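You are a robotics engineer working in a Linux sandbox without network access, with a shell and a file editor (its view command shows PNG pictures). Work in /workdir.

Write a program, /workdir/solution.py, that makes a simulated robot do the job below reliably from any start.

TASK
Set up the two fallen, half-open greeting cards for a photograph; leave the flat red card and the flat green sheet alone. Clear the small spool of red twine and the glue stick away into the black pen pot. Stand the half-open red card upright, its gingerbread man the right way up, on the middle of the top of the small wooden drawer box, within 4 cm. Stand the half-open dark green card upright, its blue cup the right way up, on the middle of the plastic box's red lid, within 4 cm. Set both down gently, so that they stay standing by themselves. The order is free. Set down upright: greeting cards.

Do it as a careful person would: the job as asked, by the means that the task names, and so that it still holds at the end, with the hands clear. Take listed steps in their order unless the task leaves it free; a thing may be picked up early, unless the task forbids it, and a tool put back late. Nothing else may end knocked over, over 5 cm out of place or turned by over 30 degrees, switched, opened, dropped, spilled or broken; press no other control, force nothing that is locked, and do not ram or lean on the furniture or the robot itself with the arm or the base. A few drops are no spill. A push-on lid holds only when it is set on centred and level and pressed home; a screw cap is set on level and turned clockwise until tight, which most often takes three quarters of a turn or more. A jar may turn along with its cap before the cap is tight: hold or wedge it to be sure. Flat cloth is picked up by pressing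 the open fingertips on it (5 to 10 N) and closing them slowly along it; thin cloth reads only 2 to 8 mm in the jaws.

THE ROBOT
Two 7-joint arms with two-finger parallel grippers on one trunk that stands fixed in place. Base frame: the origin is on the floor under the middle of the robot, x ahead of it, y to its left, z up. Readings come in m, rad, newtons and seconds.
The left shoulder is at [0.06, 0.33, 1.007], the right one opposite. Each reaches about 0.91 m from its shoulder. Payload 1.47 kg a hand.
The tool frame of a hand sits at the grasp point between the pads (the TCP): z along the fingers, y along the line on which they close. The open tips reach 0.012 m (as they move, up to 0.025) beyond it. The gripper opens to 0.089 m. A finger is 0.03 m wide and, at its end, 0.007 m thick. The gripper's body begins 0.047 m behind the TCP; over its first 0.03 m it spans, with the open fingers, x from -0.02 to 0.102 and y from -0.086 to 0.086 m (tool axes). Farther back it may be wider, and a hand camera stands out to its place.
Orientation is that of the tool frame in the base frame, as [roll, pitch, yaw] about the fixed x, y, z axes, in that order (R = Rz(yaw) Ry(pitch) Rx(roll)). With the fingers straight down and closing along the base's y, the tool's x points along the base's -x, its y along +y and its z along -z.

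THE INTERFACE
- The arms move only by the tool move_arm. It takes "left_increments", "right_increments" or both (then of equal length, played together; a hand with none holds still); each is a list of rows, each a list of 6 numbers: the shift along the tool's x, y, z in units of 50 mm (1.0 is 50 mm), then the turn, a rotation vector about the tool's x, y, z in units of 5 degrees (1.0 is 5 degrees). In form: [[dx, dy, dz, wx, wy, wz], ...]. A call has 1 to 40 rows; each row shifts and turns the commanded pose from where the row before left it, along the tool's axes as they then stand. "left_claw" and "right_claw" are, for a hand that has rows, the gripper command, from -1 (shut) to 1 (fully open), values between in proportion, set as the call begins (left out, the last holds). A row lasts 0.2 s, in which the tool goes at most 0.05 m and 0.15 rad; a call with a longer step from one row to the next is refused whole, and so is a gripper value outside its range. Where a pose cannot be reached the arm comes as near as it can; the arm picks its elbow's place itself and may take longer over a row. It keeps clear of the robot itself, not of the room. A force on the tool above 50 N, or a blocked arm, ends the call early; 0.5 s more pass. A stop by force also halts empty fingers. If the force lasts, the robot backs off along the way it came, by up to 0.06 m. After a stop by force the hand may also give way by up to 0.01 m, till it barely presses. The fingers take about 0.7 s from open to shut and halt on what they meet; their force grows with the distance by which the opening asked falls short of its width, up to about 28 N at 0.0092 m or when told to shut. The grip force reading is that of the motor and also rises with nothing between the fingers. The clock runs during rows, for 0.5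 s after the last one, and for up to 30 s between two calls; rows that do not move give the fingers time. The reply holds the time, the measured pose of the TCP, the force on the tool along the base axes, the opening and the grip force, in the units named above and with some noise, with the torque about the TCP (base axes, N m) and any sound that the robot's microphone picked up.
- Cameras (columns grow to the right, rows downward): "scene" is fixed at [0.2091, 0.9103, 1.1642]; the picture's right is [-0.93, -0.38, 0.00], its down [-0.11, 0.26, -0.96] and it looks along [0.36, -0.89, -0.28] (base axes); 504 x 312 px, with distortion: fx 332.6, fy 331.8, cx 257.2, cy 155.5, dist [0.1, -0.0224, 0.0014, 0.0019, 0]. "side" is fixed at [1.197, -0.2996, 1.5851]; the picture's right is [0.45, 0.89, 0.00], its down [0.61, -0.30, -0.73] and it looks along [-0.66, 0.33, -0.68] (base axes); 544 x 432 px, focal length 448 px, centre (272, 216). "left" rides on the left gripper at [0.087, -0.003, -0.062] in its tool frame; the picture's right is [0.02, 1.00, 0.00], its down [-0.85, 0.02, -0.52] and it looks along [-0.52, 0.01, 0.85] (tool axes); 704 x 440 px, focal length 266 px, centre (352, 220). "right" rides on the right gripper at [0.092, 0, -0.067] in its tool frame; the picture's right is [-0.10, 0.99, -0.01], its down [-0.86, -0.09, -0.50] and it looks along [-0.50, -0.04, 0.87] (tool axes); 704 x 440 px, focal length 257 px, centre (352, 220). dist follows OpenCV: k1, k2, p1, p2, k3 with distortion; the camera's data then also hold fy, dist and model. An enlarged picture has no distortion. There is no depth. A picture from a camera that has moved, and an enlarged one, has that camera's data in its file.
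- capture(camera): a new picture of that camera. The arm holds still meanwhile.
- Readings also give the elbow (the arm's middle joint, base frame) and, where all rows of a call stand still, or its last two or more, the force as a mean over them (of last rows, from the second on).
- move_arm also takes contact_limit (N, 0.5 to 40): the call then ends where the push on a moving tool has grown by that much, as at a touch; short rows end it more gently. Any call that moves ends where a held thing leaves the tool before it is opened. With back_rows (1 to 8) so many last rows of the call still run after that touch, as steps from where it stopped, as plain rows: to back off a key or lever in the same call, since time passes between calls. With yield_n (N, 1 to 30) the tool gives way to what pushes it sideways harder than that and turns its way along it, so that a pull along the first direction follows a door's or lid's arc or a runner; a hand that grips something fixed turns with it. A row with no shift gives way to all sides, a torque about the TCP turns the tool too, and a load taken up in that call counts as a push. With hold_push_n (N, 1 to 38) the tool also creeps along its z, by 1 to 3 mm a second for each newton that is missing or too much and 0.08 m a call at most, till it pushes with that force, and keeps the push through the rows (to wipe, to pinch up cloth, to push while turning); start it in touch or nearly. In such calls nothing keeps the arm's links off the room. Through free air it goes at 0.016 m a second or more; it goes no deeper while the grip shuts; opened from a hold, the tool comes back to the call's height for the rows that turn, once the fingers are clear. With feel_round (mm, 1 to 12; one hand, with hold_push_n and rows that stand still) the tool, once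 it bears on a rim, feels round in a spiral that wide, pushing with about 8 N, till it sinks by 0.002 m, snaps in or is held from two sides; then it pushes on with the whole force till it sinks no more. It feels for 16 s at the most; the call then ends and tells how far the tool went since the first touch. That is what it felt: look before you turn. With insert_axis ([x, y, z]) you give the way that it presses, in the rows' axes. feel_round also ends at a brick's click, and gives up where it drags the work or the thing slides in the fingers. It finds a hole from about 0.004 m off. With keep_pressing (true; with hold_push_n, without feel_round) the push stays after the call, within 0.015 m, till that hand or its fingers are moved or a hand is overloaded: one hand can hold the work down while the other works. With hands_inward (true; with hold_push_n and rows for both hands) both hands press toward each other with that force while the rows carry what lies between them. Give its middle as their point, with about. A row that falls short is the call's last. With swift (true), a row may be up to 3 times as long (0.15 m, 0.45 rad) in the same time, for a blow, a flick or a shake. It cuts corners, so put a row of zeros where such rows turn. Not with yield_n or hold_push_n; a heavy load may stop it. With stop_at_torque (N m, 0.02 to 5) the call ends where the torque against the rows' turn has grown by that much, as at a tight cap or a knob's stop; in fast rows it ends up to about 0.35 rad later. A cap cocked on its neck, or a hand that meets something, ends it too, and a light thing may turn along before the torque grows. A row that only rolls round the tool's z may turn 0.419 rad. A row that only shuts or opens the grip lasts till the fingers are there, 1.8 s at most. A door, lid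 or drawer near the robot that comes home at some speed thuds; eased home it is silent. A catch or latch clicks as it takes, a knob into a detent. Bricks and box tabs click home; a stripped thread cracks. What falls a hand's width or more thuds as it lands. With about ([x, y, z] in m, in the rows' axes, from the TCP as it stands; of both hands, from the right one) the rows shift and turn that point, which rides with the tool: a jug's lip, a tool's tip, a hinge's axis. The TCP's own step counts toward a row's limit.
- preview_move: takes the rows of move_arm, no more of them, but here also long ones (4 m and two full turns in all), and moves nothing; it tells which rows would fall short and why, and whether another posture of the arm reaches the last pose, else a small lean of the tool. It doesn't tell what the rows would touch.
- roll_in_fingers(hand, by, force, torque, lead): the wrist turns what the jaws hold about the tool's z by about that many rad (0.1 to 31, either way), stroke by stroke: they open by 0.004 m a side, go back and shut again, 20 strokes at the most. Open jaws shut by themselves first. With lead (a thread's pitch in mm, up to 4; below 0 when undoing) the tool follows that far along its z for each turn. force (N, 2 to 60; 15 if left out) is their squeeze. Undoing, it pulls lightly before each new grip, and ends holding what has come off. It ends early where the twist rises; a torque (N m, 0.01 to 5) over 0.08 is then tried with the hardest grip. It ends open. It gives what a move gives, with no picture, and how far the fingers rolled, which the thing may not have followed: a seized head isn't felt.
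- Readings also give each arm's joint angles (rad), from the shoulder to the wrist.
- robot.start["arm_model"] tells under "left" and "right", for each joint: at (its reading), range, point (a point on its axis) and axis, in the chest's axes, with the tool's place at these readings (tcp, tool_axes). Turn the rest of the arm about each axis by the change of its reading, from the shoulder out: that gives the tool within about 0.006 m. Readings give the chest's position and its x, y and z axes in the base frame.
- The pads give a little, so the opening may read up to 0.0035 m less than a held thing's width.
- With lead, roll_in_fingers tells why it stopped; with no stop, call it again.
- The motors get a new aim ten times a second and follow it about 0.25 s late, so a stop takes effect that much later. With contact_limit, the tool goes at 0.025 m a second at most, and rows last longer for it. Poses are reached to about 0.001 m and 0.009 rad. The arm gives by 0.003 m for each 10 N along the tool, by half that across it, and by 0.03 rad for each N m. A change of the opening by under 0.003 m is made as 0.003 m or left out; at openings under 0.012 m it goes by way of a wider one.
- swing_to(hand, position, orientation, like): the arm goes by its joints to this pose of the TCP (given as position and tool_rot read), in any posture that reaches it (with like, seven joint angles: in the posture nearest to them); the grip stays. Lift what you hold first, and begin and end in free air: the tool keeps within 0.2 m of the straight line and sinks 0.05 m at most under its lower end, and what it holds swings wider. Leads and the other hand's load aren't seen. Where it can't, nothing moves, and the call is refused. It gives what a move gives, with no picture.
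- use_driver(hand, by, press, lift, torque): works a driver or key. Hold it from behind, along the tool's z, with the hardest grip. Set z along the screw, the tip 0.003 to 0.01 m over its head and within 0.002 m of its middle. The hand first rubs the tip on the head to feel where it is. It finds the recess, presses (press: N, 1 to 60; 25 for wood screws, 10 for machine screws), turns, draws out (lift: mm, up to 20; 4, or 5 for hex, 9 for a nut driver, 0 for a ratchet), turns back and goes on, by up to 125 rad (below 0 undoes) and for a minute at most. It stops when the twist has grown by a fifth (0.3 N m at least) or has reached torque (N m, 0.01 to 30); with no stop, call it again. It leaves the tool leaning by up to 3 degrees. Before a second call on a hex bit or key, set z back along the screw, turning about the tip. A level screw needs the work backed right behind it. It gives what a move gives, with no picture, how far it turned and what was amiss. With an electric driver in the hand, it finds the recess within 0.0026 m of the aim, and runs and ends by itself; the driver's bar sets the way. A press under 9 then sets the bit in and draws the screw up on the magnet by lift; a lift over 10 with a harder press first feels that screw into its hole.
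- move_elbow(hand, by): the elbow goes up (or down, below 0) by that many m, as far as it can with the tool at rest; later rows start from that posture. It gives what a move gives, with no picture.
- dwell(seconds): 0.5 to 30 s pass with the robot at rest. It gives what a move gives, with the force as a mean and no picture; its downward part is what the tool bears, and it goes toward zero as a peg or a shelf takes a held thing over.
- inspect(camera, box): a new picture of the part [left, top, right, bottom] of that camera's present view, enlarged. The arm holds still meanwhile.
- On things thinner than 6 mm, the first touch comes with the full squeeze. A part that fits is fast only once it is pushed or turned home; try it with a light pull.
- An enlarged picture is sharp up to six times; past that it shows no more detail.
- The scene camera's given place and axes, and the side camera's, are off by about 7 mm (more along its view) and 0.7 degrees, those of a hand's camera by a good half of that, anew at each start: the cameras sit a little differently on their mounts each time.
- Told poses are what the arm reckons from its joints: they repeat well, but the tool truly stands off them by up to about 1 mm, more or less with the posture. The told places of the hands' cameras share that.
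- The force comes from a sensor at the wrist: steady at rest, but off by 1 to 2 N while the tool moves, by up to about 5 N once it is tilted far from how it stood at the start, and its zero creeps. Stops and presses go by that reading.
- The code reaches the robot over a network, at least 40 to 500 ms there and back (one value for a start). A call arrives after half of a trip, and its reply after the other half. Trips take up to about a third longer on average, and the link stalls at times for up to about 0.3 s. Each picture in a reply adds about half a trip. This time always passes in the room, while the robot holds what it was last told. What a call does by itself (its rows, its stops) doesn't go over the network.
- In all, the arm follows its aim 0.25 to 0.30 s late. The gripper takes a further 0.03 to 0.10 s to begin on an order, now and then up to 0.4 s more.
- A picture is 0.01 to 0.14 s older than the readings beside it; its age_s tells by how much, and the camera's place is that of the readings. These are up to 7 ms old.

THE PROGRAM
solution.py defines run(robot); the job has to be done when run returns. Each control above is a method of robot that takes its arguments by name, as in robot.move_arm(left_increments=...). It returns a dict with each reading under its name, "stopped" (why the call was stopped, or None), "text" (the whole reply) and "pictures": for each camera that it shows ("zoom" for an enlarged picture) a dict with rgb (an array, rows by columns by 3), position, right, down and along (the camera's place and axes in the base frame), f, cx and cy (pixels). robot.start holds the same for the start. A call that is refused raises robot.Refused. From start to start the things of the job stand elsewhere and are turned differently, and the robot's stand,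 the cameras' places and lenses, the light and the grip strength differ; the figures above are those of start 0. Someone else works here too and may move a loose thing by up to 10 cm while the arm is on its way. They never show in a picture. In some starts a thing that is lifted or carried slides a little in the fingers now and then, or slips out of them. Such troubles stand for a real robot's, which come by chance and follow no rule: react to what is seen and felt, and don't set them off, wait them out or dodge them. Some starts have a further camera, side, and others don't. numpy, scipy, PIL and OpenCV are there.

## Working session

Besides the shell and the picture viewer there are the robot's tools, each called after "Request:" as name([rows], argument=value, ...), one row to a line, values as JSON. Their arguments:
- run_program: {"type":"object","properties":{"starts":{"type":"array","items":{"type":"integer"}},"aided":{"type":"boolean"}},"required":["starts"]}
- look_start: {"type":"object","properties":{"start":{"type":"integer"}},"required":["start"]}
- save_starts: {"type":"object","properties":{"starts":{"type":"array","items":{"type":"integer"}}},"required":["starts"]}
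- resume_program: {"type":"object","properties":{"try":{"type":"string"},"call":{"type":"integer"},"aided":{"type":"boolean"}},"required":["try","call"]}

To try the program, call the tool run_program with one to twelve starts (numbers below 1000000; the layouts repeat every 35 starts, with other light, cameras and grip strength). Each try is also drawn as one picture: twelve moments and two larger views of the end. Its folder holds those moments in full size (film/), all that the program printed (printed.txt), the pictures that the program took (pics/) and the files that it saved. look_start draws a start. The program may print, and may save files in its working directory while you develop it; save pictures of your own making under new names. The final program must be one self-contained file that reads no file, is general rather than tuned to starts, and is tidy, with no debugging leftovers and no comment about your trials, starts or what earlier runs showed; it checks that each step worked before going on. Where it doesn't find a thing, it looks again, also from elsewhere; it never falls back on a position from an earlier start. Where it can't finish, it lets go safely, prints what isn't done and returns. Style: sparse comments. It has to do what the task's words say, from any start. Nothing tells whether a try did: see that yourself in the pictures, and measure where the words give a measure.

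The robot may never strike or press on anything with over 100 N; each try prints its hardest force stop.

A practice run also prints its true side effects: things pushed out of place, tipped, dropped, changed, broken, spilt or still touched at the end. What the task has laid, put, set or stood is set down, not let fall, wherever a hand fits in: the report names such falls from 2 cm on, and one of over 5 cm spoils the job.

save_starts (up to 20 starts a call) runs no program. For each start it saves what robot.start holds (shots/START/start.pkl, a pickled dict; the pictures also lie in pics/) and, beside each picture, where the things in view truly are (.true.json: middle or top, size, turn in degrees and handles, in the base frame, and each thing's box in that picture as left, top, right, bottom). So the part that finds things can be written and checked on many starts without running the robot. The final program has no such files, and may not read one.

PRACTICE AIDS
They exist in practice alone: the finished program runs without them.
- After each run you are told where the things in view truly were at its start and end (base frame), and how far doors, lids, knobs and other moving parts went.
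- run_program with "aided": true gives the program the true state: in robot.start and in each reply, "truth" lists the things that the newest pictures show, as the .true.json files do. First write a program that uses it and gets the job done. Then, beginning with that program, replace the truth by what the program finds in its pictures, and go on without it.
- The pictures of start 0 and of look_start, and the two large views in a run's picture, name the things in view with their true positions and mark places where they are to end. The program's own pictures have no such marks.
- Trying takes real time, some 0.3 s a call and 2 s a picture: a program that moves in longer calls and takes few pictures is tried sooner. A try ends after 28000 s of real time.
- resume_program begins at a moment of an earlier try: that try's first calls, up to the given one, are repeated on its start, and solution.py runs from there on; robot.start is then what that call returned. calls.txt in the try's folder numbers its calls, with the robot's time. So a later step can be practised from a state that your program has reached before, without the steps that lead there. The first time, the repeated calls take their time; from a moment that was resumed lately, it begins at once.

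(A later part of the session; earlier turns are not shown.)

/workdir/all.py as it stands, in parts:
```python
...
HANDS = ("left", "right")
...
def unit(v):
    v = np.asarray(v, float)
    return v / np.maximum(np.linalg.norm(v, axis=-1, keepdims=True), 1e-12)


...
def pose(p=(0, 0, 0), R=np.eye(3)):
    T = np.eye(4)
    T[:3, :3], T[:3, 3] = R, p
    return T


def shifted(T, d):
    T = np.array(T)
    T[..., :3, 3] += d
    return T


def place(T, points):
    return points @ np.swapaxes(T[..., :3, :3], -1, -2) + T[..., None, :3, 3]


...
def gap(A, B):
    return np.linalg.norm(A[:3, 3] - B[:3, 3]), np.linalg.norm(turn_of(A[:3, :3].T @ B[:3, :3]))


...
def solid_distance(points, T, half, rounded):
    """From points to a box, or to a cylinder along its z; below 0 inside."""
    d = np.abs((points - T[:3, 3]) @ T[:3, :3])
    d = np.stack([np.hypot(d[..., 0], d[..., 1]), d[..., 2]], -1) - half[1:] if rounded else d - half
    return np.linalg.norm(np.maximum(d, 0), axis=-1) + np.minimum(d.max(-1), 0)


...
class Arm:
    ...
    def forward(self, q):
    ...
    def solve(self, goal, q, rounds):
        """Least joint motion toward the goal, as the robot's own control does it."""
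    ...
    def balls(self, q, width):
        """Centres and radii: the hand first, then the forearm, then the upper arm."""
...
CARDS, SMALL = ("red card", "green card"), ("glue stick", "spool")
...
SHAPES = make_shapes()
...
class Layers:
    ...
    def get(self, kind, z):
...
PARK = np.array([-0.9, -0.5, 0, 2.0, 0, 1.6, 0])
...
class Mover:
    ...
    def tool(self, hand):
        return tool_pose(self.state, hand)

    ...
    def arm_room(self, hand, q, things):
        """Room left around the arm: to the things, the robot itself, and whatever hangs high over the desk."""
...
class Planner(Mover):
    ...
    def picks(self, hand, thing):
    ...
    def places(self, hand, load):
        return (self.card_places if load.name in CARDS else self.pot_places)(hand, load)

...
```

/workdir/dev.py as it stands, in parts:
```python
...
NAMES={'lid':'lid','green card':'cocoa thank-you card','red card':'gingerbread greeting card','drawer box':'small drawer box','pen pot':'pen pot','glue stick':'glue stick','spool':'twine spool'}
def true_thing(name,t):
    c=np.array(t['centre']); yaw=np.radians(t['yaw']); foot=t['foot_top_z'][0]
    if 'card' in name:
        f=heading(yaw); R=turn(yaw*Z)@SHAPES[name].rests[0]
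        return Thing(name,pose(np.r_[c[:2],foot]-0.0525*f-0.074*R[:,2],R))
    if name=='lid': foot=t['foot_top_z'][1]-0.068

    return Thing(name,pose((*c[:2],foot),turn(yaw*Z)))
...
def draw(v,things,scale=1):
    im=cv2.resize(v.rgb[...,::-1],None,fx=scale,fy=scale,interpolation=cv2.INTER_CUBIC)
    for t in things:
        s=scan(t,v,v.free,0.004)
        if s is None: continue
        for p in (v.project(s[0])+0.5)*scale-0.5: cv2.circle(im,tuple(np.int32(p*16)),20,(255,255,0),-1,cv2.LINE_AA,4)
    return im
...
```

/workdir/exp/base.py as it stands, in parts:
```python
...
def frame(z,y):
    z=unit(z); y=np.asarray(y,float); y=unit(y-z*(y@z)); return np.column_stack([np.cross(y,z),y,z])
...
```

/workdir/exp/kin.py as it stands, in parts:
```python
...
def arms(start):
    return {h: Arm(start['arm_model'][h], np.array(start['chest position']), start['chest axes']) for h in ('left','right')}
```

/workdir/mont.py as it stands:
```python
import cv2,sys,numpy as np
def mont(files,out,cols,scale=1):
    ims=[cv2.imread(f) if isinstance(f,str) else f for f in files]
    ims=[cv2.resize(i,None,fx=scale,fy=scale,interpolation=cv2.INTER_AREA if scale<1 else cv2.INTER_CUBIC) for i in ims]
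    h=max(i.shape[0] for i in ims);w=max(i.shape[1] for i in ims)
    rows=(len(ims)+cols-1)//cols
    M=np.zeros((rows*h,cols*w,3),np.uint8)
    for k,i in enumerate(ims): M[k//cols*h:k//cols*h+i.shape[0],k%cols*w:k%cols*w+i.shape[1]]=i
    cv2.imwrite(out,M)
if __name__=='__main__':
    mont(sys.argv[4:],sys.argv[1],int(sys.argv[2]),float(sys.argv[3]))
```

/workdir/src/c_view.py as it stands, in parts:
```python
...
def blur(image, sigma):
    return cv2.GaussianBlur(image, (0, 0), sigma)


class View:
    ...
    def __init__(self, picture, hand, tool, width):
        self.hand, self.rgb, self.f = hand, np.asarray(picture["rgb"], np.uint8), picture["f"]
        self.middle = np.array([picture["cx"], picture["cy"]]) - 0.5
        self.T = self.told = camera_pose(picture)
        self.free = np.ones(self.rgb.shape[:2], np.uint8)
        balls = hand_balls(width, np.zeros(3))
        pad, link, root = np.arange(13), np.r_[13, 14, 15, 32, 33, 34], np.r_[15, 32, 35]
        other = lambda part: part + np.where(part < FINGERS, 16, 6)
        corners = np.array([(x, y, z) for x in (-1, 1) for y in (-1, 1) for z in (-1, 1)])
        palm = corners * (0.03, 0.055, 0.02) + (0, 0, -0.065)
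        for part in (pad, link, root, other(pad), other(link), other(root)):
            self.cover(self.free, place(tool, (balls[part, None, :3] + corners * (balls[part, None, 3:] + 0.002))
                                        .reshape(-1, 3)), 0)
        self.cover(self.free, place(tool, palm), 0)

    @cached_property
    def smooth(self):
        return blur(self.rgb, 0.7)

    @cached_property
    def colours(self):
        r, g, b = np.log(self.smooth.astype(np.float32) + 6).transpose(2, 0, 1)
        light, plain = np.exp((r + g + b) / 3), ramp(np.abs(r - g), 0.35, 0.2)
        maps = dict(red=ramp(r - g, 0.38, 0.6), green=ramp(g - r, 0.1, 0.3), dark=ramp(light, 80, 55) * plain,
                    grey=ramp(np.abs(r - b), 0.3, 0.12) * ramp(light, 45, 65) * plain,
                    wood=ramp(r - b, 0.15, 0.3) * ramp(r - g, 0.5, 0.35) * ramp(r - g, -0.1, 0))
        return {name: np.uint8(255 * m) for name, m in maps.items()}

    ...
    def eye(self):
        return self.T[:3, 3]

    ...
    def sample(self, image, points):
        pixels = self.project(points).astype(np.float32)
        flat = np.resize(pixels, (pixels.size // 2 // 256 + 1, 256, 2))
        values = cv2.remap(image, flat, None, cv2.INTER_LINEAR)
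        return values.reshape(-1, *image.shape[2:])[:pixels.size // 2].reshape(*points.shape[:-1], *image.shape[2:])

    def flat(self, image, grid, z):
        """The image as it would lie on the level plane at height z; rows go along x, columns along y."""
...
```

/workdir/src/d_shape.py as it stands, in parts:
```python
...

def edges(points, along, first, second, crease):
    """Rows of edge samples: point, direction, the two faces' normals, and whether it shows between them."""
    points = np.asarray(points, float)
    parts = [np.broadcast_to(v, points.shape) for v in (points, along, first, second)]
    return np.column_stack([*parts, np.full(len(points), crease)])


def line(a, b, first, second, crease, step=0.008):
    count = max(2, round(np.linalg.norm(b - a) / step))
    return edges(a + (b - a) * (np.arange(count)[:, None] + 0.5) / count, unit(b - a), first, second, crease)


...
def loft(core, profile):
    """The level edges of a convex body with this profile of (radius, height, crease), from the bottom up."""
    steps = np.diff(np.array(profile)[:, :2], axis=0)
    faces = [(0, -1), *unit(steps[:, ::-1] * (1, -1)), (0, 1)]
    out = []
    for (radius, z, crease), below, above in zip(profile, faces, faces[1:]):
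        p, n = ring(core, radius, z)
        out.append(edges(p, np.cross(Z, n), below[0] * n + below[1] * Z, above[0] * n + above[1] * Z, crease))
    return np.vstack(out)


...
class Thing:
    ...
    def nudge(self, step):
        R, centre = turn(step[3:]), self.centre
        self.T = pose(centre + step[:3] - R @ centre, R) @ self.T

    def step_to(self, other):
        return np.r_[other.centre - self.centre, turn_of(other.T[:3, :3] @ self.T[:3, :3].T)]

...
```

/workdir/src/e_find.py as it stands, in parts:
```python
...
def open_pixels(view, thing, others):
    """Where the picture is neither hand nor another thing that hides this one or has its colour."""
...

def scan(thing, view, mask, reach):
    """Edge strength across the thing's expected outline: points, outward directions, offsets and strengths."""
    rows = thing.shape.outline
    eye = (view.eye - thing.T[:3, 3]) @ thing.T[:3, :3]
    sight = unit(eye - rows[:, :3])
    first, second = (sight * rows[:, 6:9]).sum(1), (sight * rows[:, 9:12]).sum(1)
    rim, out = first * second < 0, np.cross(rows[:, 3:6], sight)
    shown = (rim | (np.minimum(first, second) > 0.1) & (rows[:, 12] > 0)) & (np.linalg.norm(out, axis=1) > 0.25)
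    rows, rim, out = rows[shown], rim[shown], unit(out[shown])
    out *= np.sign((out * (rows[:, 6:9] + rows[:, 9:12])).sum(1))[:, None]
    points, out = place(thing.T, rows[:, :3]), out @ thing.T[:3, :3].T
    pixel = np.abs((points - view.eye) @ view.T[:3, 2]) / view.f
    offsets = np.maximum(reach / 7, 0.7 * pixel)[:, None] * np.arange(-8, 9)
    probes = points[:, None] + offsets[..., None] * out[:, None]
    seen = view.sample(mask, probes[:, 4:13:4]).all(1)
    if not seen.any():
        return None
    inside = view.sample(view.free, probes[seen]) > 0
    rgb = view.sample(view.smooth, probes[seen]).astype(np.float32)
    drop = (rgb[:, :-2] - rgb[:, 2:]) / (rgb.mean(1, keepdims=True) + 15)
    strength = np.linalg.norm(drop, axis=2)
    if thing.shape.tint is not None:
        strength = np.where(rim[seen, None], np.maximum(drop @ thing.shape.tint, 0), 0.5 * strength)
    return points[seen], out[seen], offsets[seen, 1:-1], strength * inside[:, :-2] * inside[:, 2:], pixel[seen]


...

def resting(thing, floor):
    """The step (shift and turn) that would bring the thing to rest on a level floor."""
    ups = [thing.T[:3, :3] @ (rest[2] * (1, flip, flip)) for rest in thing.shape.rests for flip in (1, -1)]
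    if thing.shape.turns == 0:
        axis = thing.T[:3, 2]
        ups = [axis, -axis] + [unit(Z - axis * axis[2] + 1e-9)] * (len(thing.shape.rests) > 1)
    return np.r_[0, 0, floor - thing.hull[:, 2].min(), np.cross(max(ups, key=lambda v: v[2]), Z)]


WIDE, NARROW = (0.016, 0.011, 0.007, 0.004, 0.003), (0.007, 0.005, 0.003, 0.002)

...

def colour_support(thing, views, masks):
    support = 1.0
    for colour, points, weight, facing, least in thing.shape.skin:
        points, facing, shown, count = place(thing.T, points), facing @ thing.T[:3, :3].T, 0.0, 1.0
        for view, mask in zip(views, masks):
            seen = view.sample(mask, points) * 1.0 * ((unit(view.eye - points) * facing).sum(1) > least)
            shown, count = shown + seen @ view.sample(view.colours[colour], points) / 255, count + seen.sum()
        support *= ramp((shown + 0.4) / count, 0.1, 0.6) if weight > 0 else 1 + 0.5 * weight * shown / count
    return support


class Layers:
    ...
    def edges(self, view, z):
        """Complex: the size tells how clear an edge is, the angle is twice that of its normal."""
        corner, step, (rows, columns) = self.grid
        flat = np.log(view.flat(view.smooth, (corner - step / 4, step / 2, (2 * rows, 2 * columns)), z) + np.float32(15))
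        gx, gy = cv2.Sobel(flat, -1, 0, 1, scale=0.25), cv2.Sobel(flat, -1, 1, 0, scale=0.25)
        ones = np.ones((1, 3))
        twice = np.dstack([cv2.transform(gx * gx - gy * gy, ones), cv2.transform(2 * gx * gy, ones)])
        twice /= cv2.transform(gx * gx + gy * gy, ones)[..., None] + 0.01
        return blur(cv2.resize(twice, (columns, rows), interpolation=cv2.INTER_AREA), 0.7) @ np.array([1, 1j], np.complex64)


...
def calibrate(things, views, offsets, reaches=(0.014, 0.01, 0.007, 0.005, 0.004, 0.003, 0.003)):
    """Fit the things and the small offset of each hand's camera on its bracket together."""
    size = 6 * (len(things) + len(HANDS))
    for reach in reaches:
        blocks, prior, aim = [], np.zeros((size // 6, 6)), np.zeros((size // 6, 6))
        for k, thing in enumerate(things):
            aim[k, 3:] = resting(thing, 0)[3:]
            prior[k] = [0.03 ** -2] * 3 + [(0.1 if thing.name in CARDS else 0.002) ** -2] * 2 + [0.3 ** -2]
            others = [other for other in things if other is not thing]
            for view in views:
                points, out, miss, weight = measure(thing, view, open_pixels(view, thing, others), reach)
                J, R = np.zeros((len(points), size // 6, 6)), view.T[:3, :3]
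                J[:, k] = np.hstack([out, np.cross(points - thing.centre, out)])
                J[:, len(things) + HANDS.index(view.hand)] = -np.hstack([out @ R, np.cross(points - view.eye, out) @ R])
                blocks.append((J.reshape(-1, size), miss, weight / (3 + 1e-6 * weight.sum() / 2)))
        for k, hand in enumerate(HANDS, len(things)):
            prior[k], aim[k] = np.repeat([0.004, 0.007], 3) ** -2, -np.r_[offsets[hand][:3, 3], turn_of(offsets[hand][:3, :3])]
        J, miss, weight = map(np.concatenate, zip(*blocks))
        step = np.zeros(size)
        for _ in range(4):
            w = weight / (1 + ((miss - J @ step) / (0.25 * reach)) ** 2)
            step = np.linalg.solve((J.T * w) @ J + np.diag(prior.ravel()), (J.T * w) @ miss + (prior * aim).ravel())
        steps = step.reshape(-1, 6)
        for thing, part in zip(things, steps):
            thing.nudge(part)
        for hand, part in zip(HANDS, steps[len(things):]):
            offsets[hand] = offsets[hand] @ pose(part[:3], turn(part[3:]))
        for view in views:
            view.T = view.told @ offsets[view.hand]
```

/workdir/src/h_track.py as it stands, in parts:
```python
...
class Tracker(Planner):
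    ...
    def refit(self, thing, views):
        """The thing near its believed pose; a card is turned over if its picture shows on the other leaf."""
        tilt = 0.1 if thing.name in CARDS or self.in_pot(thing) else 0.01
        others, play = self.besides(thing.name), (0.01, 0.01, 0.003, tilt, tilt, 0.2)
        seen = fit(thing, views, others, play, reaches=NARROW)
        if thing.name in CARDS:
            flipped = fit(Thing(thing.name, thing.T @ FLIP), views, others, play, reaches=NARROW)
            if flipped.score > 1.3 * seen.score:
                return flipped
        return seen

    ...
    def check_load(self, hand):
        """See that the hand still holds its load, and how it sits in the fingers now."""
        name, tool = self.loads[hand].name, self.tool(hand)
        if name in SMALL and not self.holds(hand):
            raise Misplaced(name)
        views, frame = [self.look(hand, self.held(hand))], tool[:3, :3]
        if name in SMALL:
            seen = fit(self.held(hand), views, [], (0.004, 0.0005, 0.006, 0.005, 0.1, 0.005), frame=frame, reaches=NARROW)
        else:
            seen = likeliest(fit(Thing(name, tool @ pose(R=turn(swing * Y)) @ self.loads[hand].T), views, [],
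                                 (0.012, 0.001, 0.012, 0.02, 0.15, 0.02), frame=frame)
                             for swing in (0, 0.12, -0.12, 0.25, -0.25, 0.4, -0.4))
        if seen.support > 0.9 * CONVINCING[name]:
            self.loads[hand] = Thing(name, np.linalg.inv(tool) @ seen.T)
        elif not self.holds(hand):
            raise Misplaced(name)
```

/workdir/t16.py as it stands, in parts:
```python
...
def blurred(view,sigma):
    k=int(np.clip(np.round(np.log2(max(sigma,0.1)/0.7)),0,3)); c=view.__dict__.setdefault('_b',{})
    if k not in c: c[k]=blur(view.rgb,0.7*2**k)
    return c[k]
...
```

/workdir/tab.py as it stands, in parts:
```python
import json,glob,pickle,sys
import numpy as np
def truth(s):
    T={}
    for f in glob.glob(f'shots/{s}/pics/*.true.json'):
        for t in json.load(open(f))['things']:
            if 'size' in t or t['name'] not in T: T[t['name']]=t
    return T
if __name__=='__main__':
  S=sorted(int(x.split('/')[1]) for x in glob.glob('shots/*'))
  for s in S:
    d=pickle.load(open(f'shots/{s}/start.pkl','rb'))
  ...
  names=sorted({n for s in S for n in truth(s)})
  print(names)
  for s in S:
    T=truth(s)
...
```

```bash
cd /workdir && python - <<'EOF'
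def sub(f,a,b,n=1):
    s=open(f).read(); assert s.count(a)>=1,(f,a); assert n==0 or s.count(a)==n,(f,a,s.count(a)); open(f,'w').write(s.replace(a,b))
s=open('src/e_find.py').read()
i,j=s.index('def scan('),s.index('def resting(')
s=s[:i]+'''# Per outline sample: its place, the outward direction, offsets along that, the edge strength at each offset,
# the usual strength of the texture round it, and the size of a pixel there.
Scan = namedtuple("Scan", "points out offsets strength texture pixel")


def scan(thing, view, mask, reach):
    """Edge strength across the thing's expected outline, averaged along it so that fine patterns cancel."""
    rows, R = thing.shape.outline, thing.T[:3, :3]
    sight = unit((view.eye - thing.T[:3, 3]) @ R - rows[:, :3])
    first, second = (sight * rows[:, 6:9]).sum(1), (sight * rows[:, 9:12]).sum(1)
    rim, out = first * second < 0, np.cross(rows[:, 3:6], sight)
    shown = (rim | (np.minimum(first, second) > 0.1) & (rows[:, 12] > 0)) & (np.linalg.norm(out, axis=1) > 0.25)
    out = unit(out * (out * (rows[:, 6:9] + rows[:, 9:12])).sum(1)[:, None]) @ R.T
    points = place(thing.T, rows[:, :3])
    pixel = np.abs((points - view.eye) @ view.T[:3, 2]) / view.f
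    offsets = np.maximum(reach / 7, 0.7 * pixel)[:, None] * np.arange(-8, 9)
    probes = points[:, None] + offsets[..., None] * out[:, None]
    k = shown & view.sample(mask, probes[:, 4:13:4]).all(1)
    lengthwise = 0.0015 * np.arange(-2, 3)[:, None, None, None] * (rows[k, None, 3:6] @ R.T)
    rgb = view.sample(view.smooth(0.04 * reach / np.median(pixel)), probes[k] + lengthwise).mean(0)
    drop = (rgb[:, :-2] - rgb[:, 2:]) / (rgb.mean(1, keepdims=True) + 15)
    strength, inside = np.linalg.norm(drop, axis=2), view.sample(view.free, probes[k])
    if thing.shape.tint is not None:
        strength = np.where(rim[k, None], drop @ thing.shape.tint, 0.5 * strength)
    return Scan(points[k], out[k], offsets[k, 1:-1], np.maximum(strength, 0) * inside[:, :-2] * inside[:, 2:],
                np.median(np.abs(strength), axis=1), pixel[k])


def scan_all(thing, views, masks, reach):
    return Scan(*map(np.concatenate, zip(*(scan(thing, view, mask, reach) for view, mask in zip(views, masks)))))


def measure(edges, reach):
    """How far the pictured edges lie from the expected ones, and with what weight."""
    before, middle, after = edges.strength[:, :-2], edges.strength[:, 1:-1], edges.strength[:, 2:]
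    clear = np.where((middle >= before) & (middle >= after), middle / (middle + 0.1), 0)
    clear = clear * np.exp(-0.5 * (edges.offsets[:, 1:-1] / np.maximum(0.7 * reach, 1.5 * edges.pixel[:, None])) ** 2)
    i, k = np.arange(len(clear)), clear.argmax(1)
    a, b, c = before[i, k], middle[i, k], after[i, k]
    miss = edges.offsets[i, k + 1] + edges.offsets[:, 8] * np.clip((a - c) / (2 * (a - 2 * b + c) - 1e-6), -0.5, 0.5)
    return miss, clear[i, k] ** 2 / (0.001 ** 2 + edges.pixel ** 2)


def best_shift(thing, views, masks, play, frame, reach=0.012):
    """Of all small shifts, the one that lays most of the outline on edges."""
    edges = scan_all(thing, views, masks, reach)
    shifts = (np.indices((13, 13, 13)).reshape(3, -1).T - 6) * reach / 7
    shifts = shifts[(np.linalg.norm(shifts / play, axis=1) < 2.5) & (np.linalg.norm(shifts, axis=1) < reach)]
    at = np.clip(np.round(shifts @ frame.T @ edges.out.T / edges.offsets[:, 8]).astype(int) + 7, 0, 14)
    votes = 1 + (edges.strength / (edges.strength + 0.15))[np.arange(len(edges.out)), at].sum(1)
    return frame @ shifts[np.argmax(votes * (1 - 0.02 * ((shifts / play) ** 2).sum(1)))]


'''+s[j:]
i,j=s.index('WIDE, NARROW'),s.index('def colour_support(')
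s=s[:i]+'''WIDE, NARROW = (0.016, 0.011, 0.007, 0.004, 0.003), (0.005, 0.003, 0.002)


def fit(thing, views, others, play, floor=None, frame=np.eye(3), reaches=NARROW):
    """A copy of the thing with its outline drawn onto the pictured edges.

    play: how far it may well shift and turn, in the axes of `frame`, from where it is or from rest on `floor`.
    """
    masks = [open_pixels(view, thing, others) for view in views]
    start = Thing(thing.name, shifted(thing.T, best_shift(thing, views, masks, play[:3], frame)))
    new, both = Thing(thing.name, start.T), np.kron(np.eye(2), frame)
    prior = both @ np.diag(np.array(play) ** -2.0) @ both.T
    for reach in reaches:
        edges = scan_all(new, views, masks, reach)
        miss, weight = measure(edges, reach)
        J, step = np.hstack([edges.out, np.cross(edges.points - new.centre, edges.out)]), np.zeros(6)
        aim = new.step_to(start) if floor is None else resting(new, floor)
        for _ in range(4):
            w = 0.1 * weight / (1 + ((miss - J @ step) / (0.25 * reach)) ** 2)
            step = np.linalg.solve((J.T * w) @ J + prior, (J.T * w) @ miss + prior @ aim)
        new.nudge(step)
    new.support = outline_support(scan_all(new, views, masks, 0.005))
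    new.score = new.support * colour_support(new, views, masks)
    return new


def outline_support(edges):
    """How clearly the outline lies on edges, 0 to 1, in the direction in which it does so least."""
    on, out = edges.strength[:, 6:9].max(1), edges.out
    clear = np.maximum(0, (on - edges.texture) / (on + edges.texture + 0.04))
    mean, slack = clear.sum() / (len(on) + 5), (2 + 0.03 * len(on)) * np.eye(3)
    return min(mean, np.linalg.eigvals(np.linalg.solve(out.T @ out + slack, (out.T * clear) @ out + mean * slack)).real.min())


'''+s[j:]
open('src/e_find.py','w').write(s)
sub('src/e_find.py','view.flat(view.smooth, ','view.flat(view.smooth(), ')
sub('src/e_find.py','''                points, out, miss, weight = measure(thing, view, open_pixels(view, thing, others), reach)
''','''                edges = scan(thing, view, open_pixels(view, thing, others), reach)
                (points, out, *_), (miss, weight) = edges, measure(edges, reach)
''')
sub('src/c_view.py','''    @cached_property
    def smooth(self):
        return blur(self.rgb, 0.7)
''','''    def smooth(self, sigma=0.7):
        level = int(np.clip(np.round(np.log2(sigma / 0.7)), 0, 3))
        if level not in self.blurred:
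            self.blurred[level] = blur(self.rgb, 0.7 * 2 ** level)
        return self.blurred[level]
''')
sub('src/c_view.py','np.log(self.smooth.astype','np.log(self.smooth().astype')
sub('src/c_view.py','''        self.free = np.ones(self.rgb.shape[:2], np.uint8)
''','''        self.free, self.blurred = np.ones(self.rgb.shape[:2], np.uint8), {}
''')
sub('src/d_shape.py','def edges(points','def edge_rows(points')
sub('src/d_shape.py','return edges(','return edge_rows(')
sub('src/d_shape.py','out.append(edges(','out.append(edge_rows(')
s=open('src/h_track.py').read().replace(', reaches=NARROW)',')').replace('''(0.012, 0.001, 0.012, 0.02, 0.15, 0.02), frame=frame)''','''(0.012, 0.001, 0.012, 0.02, 0.15, 0.02), frame=frame, reaches=WIDE)'''); open('src/h_track.py','w').write(s)
sub('dev.py',"        if s is None: continue\n","")
EOF
timeout 500 python bench.py 016_start2 016_start4 019_start1 019_start3 019_start5 019_start6 019_start7 019_start8 | cut -c1-170
```

```text
drawer box all    n 12 sup 0.34 0.34 0.36 | false 0.17 0.17 0.17 || score 0.34 0.34 0.36 | false 0.17 0.17 0.17 || err 1.42 1.91 1.98 ('start3', 67)
drawer box one    n 18 sup 0.00 0.00 0.55 | false 0.20 0.31 0.42 || score 0.00 0.00 0.55 | false 0.20 0.31 0.42 || err 1.26 4.72 7.49 ('start1', 37)
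drawer box three  n  2 sup 0.36 0.36 0.37 | false 0.12 0.13 0.13 || score 0.36 0.36 0.37 | false 0.12 0.13 0.13 || err 1.87 2.18 2.26 ('start1', 39)
drawer box two    n 18 sup 0.33 0.33 0.41 | false 0.21 0.25 0.27 || score 0.33 0.33 0.41 | false 0.21 0.25 0.27 || err 1.56 2.63 3.75 ('start1', 18)
glue stick held   n 32 sup 0.30 0.46 0.53 | false - || score 0.13 0.19 0.47 | false - || err 1.15 2.75 3.07 ('start1', 28)
glue stick one    n 54 sup 0.44 0.50 0.59 | false 0.21 0.28 0.47 || score 0.07 0.29 0.55 | false 0.08 0.15 0.39 || err 0.95 2.88 3.84 ('start4', 33)
glue stick two    n 34 sup 0.32 0.58 0.66 | false 0.28 0.37 0.39 || score 0.29 0.45 0.52 | false 0.18 0.25 0.28 || err 1.47 3.03 7.01 ('start3', 22)
green card all    n 12 sup 0.37 0.38 0.42 | false 0.07 0.09 0.10 || score 0.34 0.34 0.38 | false 0.03 0.05 0.06 || err 1.20 3.14 3.94 ('start1', 87)
green card held   n 68 sup 0.29 0.58 0.61 | false - || score 0.29 0.57 0.61 | false - || err 1.35 2.53 2.96 ('start3', 63)
green card one    n 50 sup 0.23 0.58 0.68 | false 0.22 0.27 0.63 || score 0.13 0.52 0.68 | false 0.22 0.26 0.63 || err 0.23 1.27 3.67 ('start7', 59)
green card two    n 40 sup 0.39 0.58 0.72 | false 0.12 0.18 0.23 || score 0.36 0.56 0.72 | false 0.11 0.13 0.17 || err 0.43 2.07 2.80 ('start8', 60)
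lid        all    n 12 sup 0.42 0.42 0.47 | false 0.08 0.08 0.08 || score 0.42 0.42 0.47 | false 0.08 0.08 0.08 || err 1.27 1.71 1.80 ('start1', 87)
lid        one    n 20 sup 0.00 0.00 0.52 | false 0.07 0.12 0.17 || score 0.00 0.00 0.52 | false 0.04 0.10 0.13 || err 1.40 2.71 4.18 ('start2', 65)
lid        three  n  2 sup 0.41 0.41 0.41 | false 0.08 0.10 0.10 || score 0.41 0.41 0.41 | false 0.08 0.10 0.10 || err 0.57 0.59 0.59 ('start7', 64)
lid        two    n 20 sup 0.42 0.43 0.47 | false 0.10 0.11 0.12 || score 0.42 0.43 0.47 | false 0.10 0.11 0.12 || err 1.02 2.34 4.53 ('start7', 12)
pen pot    all    n 10 sup 0.34 0.34 0.43 | false 0.12 0.27 0.37 || score 0.31 0.31 0.42 | false 0.09 0.26 0.37 || err 1.13 1.40 1.41 ('start1', 87)
pen pot    one    n 34 sup 0.25 0.31 0.39 | false 0.14 0.17 0.19 || score 0.13 0.19 0.38 | false 0.08 0.14 0.16 || err 1.37 2.52 4.78 ('start7', 39)
pen pot    three  n  4 sup 0.38 0.38 0.39 | false 0.12 0.15 0.15 || score 0.37 0.37 0.38 | false 0.10 0.11 0.11 || err 1.75 2.42 2.53 ('start5', 52)
pen pot    two    n 24 sup 0.31 0.32 0.41 | false 0.15 0.18 0.19 || score 0.31 0.31 0.40 | false 0.13 0.15 0.17 || err 1.16 2.70 4.71 ('start4', 20)
red card   all    n 12 sup 0.27 0.28 0.37 | false 0.09 0.10 0.11 || score 0.24 0.25 0.36 | false 0.06 0.08 0.09 || err 0.35 1.91 2.66 ('start1', 87)
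red card   held   n 64 sup 0.52 0.55 0.65 | false - || score 0.52 0.55 0.64 | false - || err 1.31 2.65 3.34 ('start2', 45)
red card   one    n 48 sup 0.56 0.63 0.72 | false 0.20 0.35 0.67 || score 0.49 0.56 0.72 | false 0.20 0.35 0.44 || err 0.18 1.40 2.53 ('start5', 89)
red card   three  n  0 sup - | false 0.07 0.08 0.08 || score - | false 0.07 0.08 0.08 || err - 
red card   two    n 36 sup 0.38 0.60 0.75 | false 0.11 0.18 0.19 || score 0.38 0.60 0.75 | false 0.10 0.16 0.19 || err 0.22 1.56 3.52 ('start4', 16)
spool      held   n 52 sup 0.42 0.48 0.53 | false - || score 0.40 0.45 0.52 | false - || err 1.28 3.08 4.99 ('start5', 77)
spool      one    n 56 sup 0.19 0.46 0.52 | false 0.17 0.34 0.38 || score 0.12 0.28 0.33 | false 0.06 0.13 0.14 || err 0.79 1.94 5.52 ('start5', 67)
spool      three  n  8 sup 0.29 0.30 0.34 | false 0.23 0.29 0.34 || score 0.29 0.30 0.34 | false 0.04 0.22 0.34 || err 1.68 3.76 4.61 ('start6', 42)
spool      two    n 46 sup 0.51 0.54 0.61 | false 0.23 0.28 0.40 || score 0.11 0.43 0.55 | false 0.04 0.10 0.17 || err 1.62 3.45 5.92 ('start1', 72)
25.18478012084961
```

```bash
cd /workdir && awk '$1>=408 && $1<=432' runs/019_start5/log.txt | cut -c1-220; grep -n "" runs/019_start5/calls.txt | sed -n 262,275p | cut -c1-260; cat > t18.py <<'EOF'
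from dev import *
from tab import truth
class Fake:
    def __init__(s,st): s.start=st
s=int(sys.argv[1]); n=sys.argv[2]
st=pickle.load(open(f'shots/{s}/start.pkl','rb')); T=truth(s)
P=Planner(Fake(st)); P.state=dict(st,**{h+'_joint angles':PARK for h in HANDS})
P.things={n:true_thing(n,T[NAMES[n]]) for n in SHAPES}; P.desk=T['glue stick']['foot_top_z'][0]
for k in SMALL: P.things.pop(k)
if len(sys.argv)>3: P.things.pop(sys.argv[3])
for h in HANDS:
    seen=set()
    for p in P.picks(h,P.things[n]):
        load=Thing(n,p.load); key=tuple(np.round(np.r_[load.centre,load.T[:3,2]],3))
        if key in seen: continue
        seen.add(key); O=P.places(h,load); L=np.linalg.inv(p.load)
        print(h,'%.1f'%p.cost,'slope %d cam %d steep %d'%(np.degrees(np.arcsin(-L[2,2])),np.sign(L[2,0]),np.degrees(gap(p.tool@p.load,P.things[n].T)[1])),'places',[('%.1f'%o.cost,int(np.degrees(np.arctan2((o.tool@o.load)[1,0],(o.tool@o.load)[0,0])))) for o in O[:4]])
EOF
python t18.py 5 "green card"
```

```text
 408.8 check_load right
 408.8   fit green card [100] 0.65/0.65 step [-0.9, 0.5, -1.5] [-0.6, 0.5, 0.4] err [3.6, 3.6, -16.3] 89 #0 slid [-0.9, 0.5, -1.5] [-0.6, 0.5, 0.4]
 408.8 carry right
 408.8    sw r [519.3, 44.1, 1052.6] dq 0.01 w 0.0007 
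 410.9    sw r [483.8, 268.6, 1019.7] dq 0.01 w 0.0007 
 412.7 check_load right
 412.7   fit green card [101] 0.62/0.62 step [-0.3, -0.0, -0.1] [-0.1, -0.1, -0.1] err [14.5, 5.9, -3.9] 0 #0 slid [-0.3, -0.0, -0.1] [-0.1, -0.1, -0.1]
 412.7 confirm right lid
 412.7   fit lid [102] 0.45/0.45 step [0.3, 1.2, -0.0] [-0.0, 0.0, 0.4] err [1.0, 0.3, -25.7] 0
 412.7 stand right
 412.7    mv r 1   [482.8, 269.5, 1018.3] F [0.4, 1.7, -0.9] w 0.0007  []
 413.9    mv r 10  3 [483.8, 269.0, 973.1] F [0.0, 1.6, -0.4] w 0.0007  []
 416.5 check_load right
 416.5   fit green card [103] 0.68/0.68 step [6.4, -1.9, 5.5] [-1.5, -4.5, 0.0] err [14.0, 6.2, -5.3] 0 #2 slid [-0.6, 0.1, -0.9] [0.5, 2.1, -0.0]
 416.5    mv r 10  3 [482.1, 269.2, 954.7] F [1.0, 1.7, -0.9] w 0.0007  []
 419.4    mv r 40  1.5 [482.2, 269.3, 948.4] F [0.4, 2.0, -0.3] w 0.0007 stopped in row 15 (right hand): the force on the tool changed by as much as was asked; the commanded pose now lies on the row's line, as far along 
 423.1 check_load right
 423.1   fit green card [104] 0.68/0.68 step [-4.7, 1.4, -5.0] [1.2, 3.6, -0.0] err [15.0, 5.7, -3.4] 2 #1 slid [1.4, -0.5, 2.3] [-0.8, -3.0, -0.0]
 423.1    mv r 5 -0.45945945945945943  [482.2, 269.3, 948.4] F [0.2, 1.9, -0.5] w 0.0241  []
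 425.1    mv r 8   [449.3, 278.6, 960.6] F [0.7, 1.6, -0.5] w 0.0241  []
 426.9 stand TROUBLE the right arm fell short
 426.9    mv r 4   [449.6, 278.5, 960.7] F [0.6, 1.5, -0.6] w 0.0241  []
 427.8 free_hands
 427.8 look_over
 427.8 overview
 427.8    sw r [428.8, 248.3, 1032.4] dq 0.01 w 0.0241 
 429.2    sw r [403.4, 205.9, 1091.6] dq 0.01 w 0.0241 
 431.1    sw r [263.9, -586.6, 1147.8] dq 0.01 w 0.0241 
262:262 439.0 s swing_to
263:263 439.1 s inspect
264:264 442.5 s swing_to
265:265 442.6 s inspect
266:266 444.9 s swing_to
267:267 445.0 s inspect
268:268 448.6 s swing_to
269:269 448.7 s inspect
270:270 452.0 s swing_to
271:271 452.1 s inspect
272:272 455.4 s swing_to
273:273 457.1 s swing_to
274:274 457.2 s inspect
275:275 459.4 s swing_to
right 0.5 slope 38 cam 1 steep 9 places []
right 1.2 slope 50 cam 1 steep 0 places []
right 2.5 slope 50 cam -1 steep 9 places []
right 2.5 slope 38 cam -1 steep 9 places []
right 2.9 slope 22 cam 1 steep 28 places [('7.0', 147)]
right 3.4 slope 62 cam -1 steep 9 places []
right 4.9 slope 22 cam -1 steep 28 places [('7.0', 147)]
```

```bash
cd /workdir && awk '$2>=410 && $2<=428' runs/019_start5/calls.txt; cat > solution.py <<'EOF'
def run(robot):
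    s=robot.start
    print(s['right_joint angles'], s['right_position'])
    for rows in ([[0,0,-1.2,0,0,0]], [[0,0,-0.2,0,0,0]]*6, [[0,0,-0.2,0,0,0]]):
        r=robot.preview_move(right_increments=rows)
        print({k:v for k,v in r.items() if k!='pictures'})
    r=robot.move_arm(right_increments=[[0,0,-0.2,0,0,0]]*6)
    print(r['text'])
    print(s.get('arm_model'))
EOF
python -c "
import pickle; print(pickle.load(open('/workdir/shots/5/start.pkl','rb'))['arm_model']['right']['range'])"
```

```text
244 410.9 s swing_to
245 412.7 s swing_to
246 412.8 s inspect
247 413.0 s inspect
248 413.9 s move_arm
249 416.5 s move_arm
250 416.6 s inspect
251 419.4 s move_arm
252 423.1 s move_arm
253 423.2 s inspect
254 425.1 s move_arm
255 426.9 s move_arm
256 427.8 s move_arm
[[-3.05433, 3.05433], [-2.02458, 2.05949], [-3.05433, 3.05433], [-0.05236, 3.15905], [-3.05433, 3.05433], [-1.65806, 3.10669], [-3.05433, 3.05433]]
```

Request:
resume_program(try="019_start5", call=254)

```text
start 5: the program ran to its end; ended at 428 s after 4 calls; force stops 0; side effects: none; picture: runs/020_start5/film.png
truly, at the start (base frame, m): twine spool middle [0.457, 0.487, 0.77], turned -52.0 degrees; pen pot middle [0.59, 0.685, 0.81], turned -110.0 degrees; glue stick middle [0.131, 0.552, 0.803], turned 123.0 degrees; gingerbread greeting card middle [0.39, 0.392, 0.782], turned -29.0 degrees; small drawer box middle [0.721, 0.395, 0.818], turned -45.0 degrees; cocoa thank-you card middle [0.672, 0.047, 0.782], turned -27.0 degrees; lid middle [0.54, 0.267, 0.813], turned -48.0 degrees; buttons drawer middle [0.648, 0.455, 0.839], slid to 0.0 (shut 0.0, open 0.095); scrap box middle [0.54, 0.267, 0.784], turned -48.0 degrees; foam drawer middle [0.648, 0.455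, 0.778], slid to 0.0 (shut 0.0, open 0.095); bells drawer middle [0.714, 0.388, 0.839], slid to 0.0 (shut 0.0, open 0.095)
truly, at the end (base frame, m): twine spool middle [0.613, 0.698, 0.781], turned 66.0 degrees; pen pot middle [0.609, 0.696, 0.81], turned -106.0 degrees; glue stick middle [0.551, 0.794, 0.809], turned -162.0 degrees; gingerbread greeting card middle [0.727, 0.382, 0.956], turned -136.0 degrees; small drawer box middle [0.721, 0.395, 0.818], turned -45.0 degrees; cocoa thank-you card middle [0.533, 0.264, 0.894], turned 133.0 degrees; lid middle [0.54, 0.267, 0.814], turned -48.0 degrees; scrap box middle [0.54, 0.267, 0.784], turned -48.0 degrees; buttons drawer middle [0.648, 0.455, 0.839], slid to 0.0 (shut 0.0, open 0.095); bells drawer middle [0.714, 0.388, 0.839], slid to 0.0 (shut 0.0, open 0.095); foam drawer middle [0.648, 0.455, 0.778], slid to 0.0 (shut 0.0, open 0.095); gems drawer middle [0.714, 0.388, 0.778], slid to 0.0 (shut 0.0, open 0.095); twine drawer middle [0.779, 0.322, 0.839], slid to 0.0 (shut 0.0, open 0.095); ink pad lid middle [0.728, 0.141, 0.785], turned -52.0 degrees; ink pad middle [0.728, 0.141, 0.781], turned -52.0 degrees; ink pad lid middle [0.728, 0.141, 0.767], turned -52.0 degrees
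truly, parts that move: buttons drawer slides from 0 (shut) to 95 (open) mm: 0 at the start, 0 to 0 on the way, 0 at the end; foam drawer slides from 0 (shut) to 95 (open) mm: 0 at the start, 0 to 0 on the way, 0 at the end; bells drawer slides from 0 (shut) to 95 (open) mm: 0 at the start, 0 to 0 on the way, 0 at the end; twine drawer slides from 0 (shut) to 95 (open) mm: 0 at the start, 0 to 0 on the way, 0 at the end; gems drawer slides from 0 (shut) to 95 (open) mm: 0 at the start, 0 to 0 on the way, 0 at the end; spare drawer slides from 0 (shut) to 95 (open) mm: 0 at the start, 0 to 0 on the way, 0 at the end; pull tab slides from 0 (shut) to 12 (open) mm: 0 at the start, 0 to 0 on the way, 0 at the end; blending foam slides from 0 (shut) to 5 (open) mm: -0 at the start, -0 to -0 on the way, -0 at the end
ow is in reach': ''}
time_s: 427.9
left_position: [0.2644, 0.5863, 1.1475]
left_tool_rot: [-3.14, -0.036, 0.901]
left_ft_force: [0.1, -1.1, -0.7]
left_moment: [0.17, 0.03, 0.01]
left_width: 0.0241
left_grip_force: 0.0
left_joint angles: [-0.908, -0.496, 0.007, 1.997, 0.002, 1.606, 0.002]
left_elbow: [0.003, 0.2561, 1.2901]
right_position: [0.4498, 0.279, 0.9608]
right_tool_rot: [-3.128, -1.208, -0.297]
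right_ft_force: [0.4, 1.1, -1.1]
right_moment: [-0.11, -0.14, -0.15]
right_width: 0.0241
right_grip_force: 0.1
right_joint angles: [1.323, 0.997, -0.017, 0.935, -1.208, 1.461, 1.923]
right_elbow: [0.128, -0.0641, 1.1222]
right hand out of reach, approached as far as the arm can: row 4 (row 4: the arm would meet the other arm; short by 0.004 m and 0.0 rad)
right joints allow a turn about the tool's z of: [1.047, -4.887]
chest position: [0.0, 0.0001, 1.0071]
chest axes: [[1.0, 0.0, 0.0], [0.0, 1.0, 0.0], [0.0, 0.0, 1.0]]
{'left': {'at': [-1.29311, -0.52377, 0.69255, 1.97187, 0.32934, 1.58633, 2.47749], 'range': [[-3.05433, 3.05433], [-2.02458, 2.05949], [-3.05433, 3.05433], [-0.05236, 3.15905], [-3.05433, 3.05433], [-1.65806, 3.10669], [-3.05433, 3.05433]], 'point': [[0.06, 0.33, 0.0], [0.06, 0.33, 0.0], [0.0198, 0.1891, 0.2537], [0.0617, 0.2136, 0.2739], [0.3455, 0.4046, 0.3529], [0.3455, 0.4046, 0.3529], [0.4057, 0.4511, 0.256]], 'axis': [[0.0, 0.0, -1.0], [-0.9617, 0.274, 0.0], [0.137, 0.4809, -0.866], [-0.5886, 0.7427, 0.3193], [-0.787, -0.6167, -0.0163], [-0.6168, 0.7871, -0.0044], [-0.0032, 0.003, 1.0]], 'slides': [False, False, False, False, False, False, False], 'tcp': [0.4062, 0.4507, 0.1062], 'tool_axes': [[-1.0, -0.0006, -0.0032], [-0.0006, 1.0, -0.003], [0.0032, -0.003, -1.0]]}, 'right': {'at': [0.93044, -0.00384, 0.06388, 1.53903, 0.00035, 1.60605, -2.14728], 'range': [[-3.05433, 3.05433], [-2.02458, 2.05949], [-3.05433, 3.05433], [-0.05236, 3.15905], [-3.05433, 3.05433], [-1.65806, 3.10669], [-3.05433, 3.05433]], 'point': [[0.06, -0.33, 0.0], [0.06, -0.33, 0.0], [0.0593, -0.3309, 0.293], [0.088, -0.2869, 0.2932], [0.273, -0.0022, 0.3828], [0.273, -0.0022, 0.3828], [0.3144, 0.0616, 0.2859]], 'axis': [[0.0, 0.0, 1.0], [-0.8019, 0.5974, 0.0], [-0.0023, -0.003, 1.0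], [-0.8384, 0.545, -0.0002], [0.5446, 0.8379, 0.0356], [-0.8385, 0.545, 0.0001], [0.0001, 0.0004, -1.0]], 'slides': [False, False, False, False, False, False, False], 'tcp': [0.3144, 0.0616, 0.1361], 'tool_axes': [[-1.0, -0.0002, -0.0001], [-0.0002, 1.0, 0.0004], [0.0001, 0.0004, -1.0]]}}
```

```bash
cd /workdir && head -c 2500 runs/020_start5/printed.txt; cat > t19.py <<'EOF'
from dev import *
class Fake:
    def __init__(s,st): s.start=st
st=pickle.load(open(f'shots/5/start.pkl','rb'))
P=Planner(Fake(st)); P.state=dict(st,**{h+'_joint angles':PARK for h in HANDS}); P.desk=0.754
q=np.array([1.323, 0.997, -0.017, 0.935, -1.208, 1.461, 1.923])
print(P.arm_room('right',q,[]))
c,r=P.arms['right'].balls(q,0.024); 
post=solid_distance(c, pose(P.arms['left'].shoulder - 0.12 * Z), np.array([0.065, 0.065, 0.18]), True)-r
for k in range(len(r)-17,len(r)): print(k,c[k].round(3),r[k],post[k].round(3))
print(P.arms['right'].forward(q)[1].round(3)); print(P.arms['left'].forward(PARK)[1].round(3))
EOF
python t19.py
```

```text
[1.272, 1.012, -0.024, 0.944, -1.222, 1.403, 1.927] [0.4829, 0.2701, 0.9485]
{'stopped': None, 'text': 'right hand would fall short: row 1 (row 1: the arm would meet the other arm; short by 0.024 m and 0.0 rad; no clear posture reaches the last pose from here; it does with the tool turned by [0.122, 0.157, 0.175] rad about the base axes)', 'right hand would fall short': 'row 1 (row 1: the arm would meet the other arm; short by 0.024 m and 0.0 rad; no clear posture reaches the last pose from here; it does with the tool turned by [0.122, 0.157, 0.175] rad about the base axes)'}
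{'stopped': None, 'text': 'right hand would fall short: row 4, 5, 6 (row 4: the arm would meet the other arm; short by 0.004 m and 0.0 rad; no clear posture reaches the last pose from here; it does with the tool turned by [0.122, 0.157, 0.175] rad about the base axes)', 'right hand would fall short': 'row 4, 5, 6 (row 4: the arm would meet the other arm; short by 0.004 m and 0.0 rad; no clear posture reaches the last pose from here; it does with the tool turned by [0.122, 0.157, 0.175] rad about the base axes)'}
{'stopped': None, 'text': 'every row is in reach', 'every row is in reach': ''}
time_s: 427.9
left_position: [0.2644, 0.5863, 1.1475]
left_tool_rot: [-3.14, -0.036, 0.901]
left_ft_force: [0.1, -1.1, -0.7]
left_moment: [0.17, 0.03, 0.01]
left_width: 0.0241
left_grip_force: 0.0
left_joint angles: [-0.908, -0.496, 0.007, 1.997, 0.002, 1.606, 0.002]
left_elbow: [0.003, 0.2561, 1.2901]
right_position: [0.4498, 0.279, 0.9608]
right_tool_rot: [-3.128, -1.208, -0.297]
right_ft_force: [0.4, 1.1, -1.1]
right_moment: [-0.11, -0.14, -0.15]
right_width: 0.0241
right_grip_force: 0.1
right_joint angles: [1.323, 0.997, -0.017, 0.935, -1.208, 1.461, 1.923]
right_elbow: [0.128, -0.0641, 1.1222]
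right hand out of reach, approached as far as the arm can: row 4 (row 4: the arm would meet the other arm; short by 0.004 m and 0.0 rad)
right joints allow a turn about the tool's z of: [1.047, -4.887]
chest position: [0.0, 0.0001, 1.0071]
chest axes: [[1.0, 0.0, 0.0], [0.0, 1.0, 0.0], [0.0, 0.0, 1.0]]
{'left': {'at': [-1.29311, -0.52377, 0.69255, 1.97187, 0.32934, 1.58633, 2.47749], 'range': [[-3.05433, 3.05433], [-2.02458, 2.05949], [-3.05433, 3.05433], [-0.05236, 3.15905], [-3.05433, 3.05433], [-1.65806, 3.10669], [-3.05433, 3.05433]], 'point': [[0.06, 0.33, 0.0], [0.06, 0.33, 0.0], [0.0198, 0.1891, 0.2537], [0.0617, 0.2136, 0.2739], [0.3455, 0.4046, 0.3529], [0.3455, 0.4046, 0.3529], [0.4057, 0.4511,0.02143405655073382
42 [0.365 0.323 0.997] 0.034 0.206
43 [0.331 0.322 1.01 ] 0.04 0.166
44 [0.293 0.325 1.024] 0.041 0.127
45 [0.252 0.337 1.04 ] 0.045 0.082
46 [0.225 0.344 1.051] 0.045 0.056
47 [0.343 0.311 0.961] 0.03 0.189
48 [0.414 0.287 1.083] 0.025 0.267
49 [0.372 0.302 1.065] 0.012 0.237
50 [0.217 0.272 1.073] 0.055 0.048
51 [0.195 0.188 1.086] 0.06 0.072
52 [0.173 0.104 1.098] 0.065 0.125
53 [0.151 0.02  1.11 ] 0.07 0.191
54 [ 0.128 -0.064  1.122] 0.075 0.264
55 [ 0.111 -0.13   1.093] 0.07 0.329
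56 [ 0.094 -0.197  1.065] 0.07 0.393
57 [ 0.077 -0.263  1.036] 0.07 0.459
58 [ 0.06  -0.33   1.007] 0.07 0.525
[[ 0.06  -0.33   1.007]
 [ 0.06  -0.33   1.007]
 [ 0.12  -0.091  1.166]
 [ 0.128 -0.064  1.122]
 [ 0.217  0.272  1.073]
 [ 0.217  0.272  1.073]
 [ 0.315  0.318  1.015]]
[[ 0.06   0.33   1.007]
 [ 0.06   0.33   1.007]
 [-0.027  0.22   1.264]
 [ 0.001  0.256  1.289]
 [ 0.21   0.52   1.391]
 [ 0.21   0.52   1.391]
 [ 0.26   0.582  1.297]]
```

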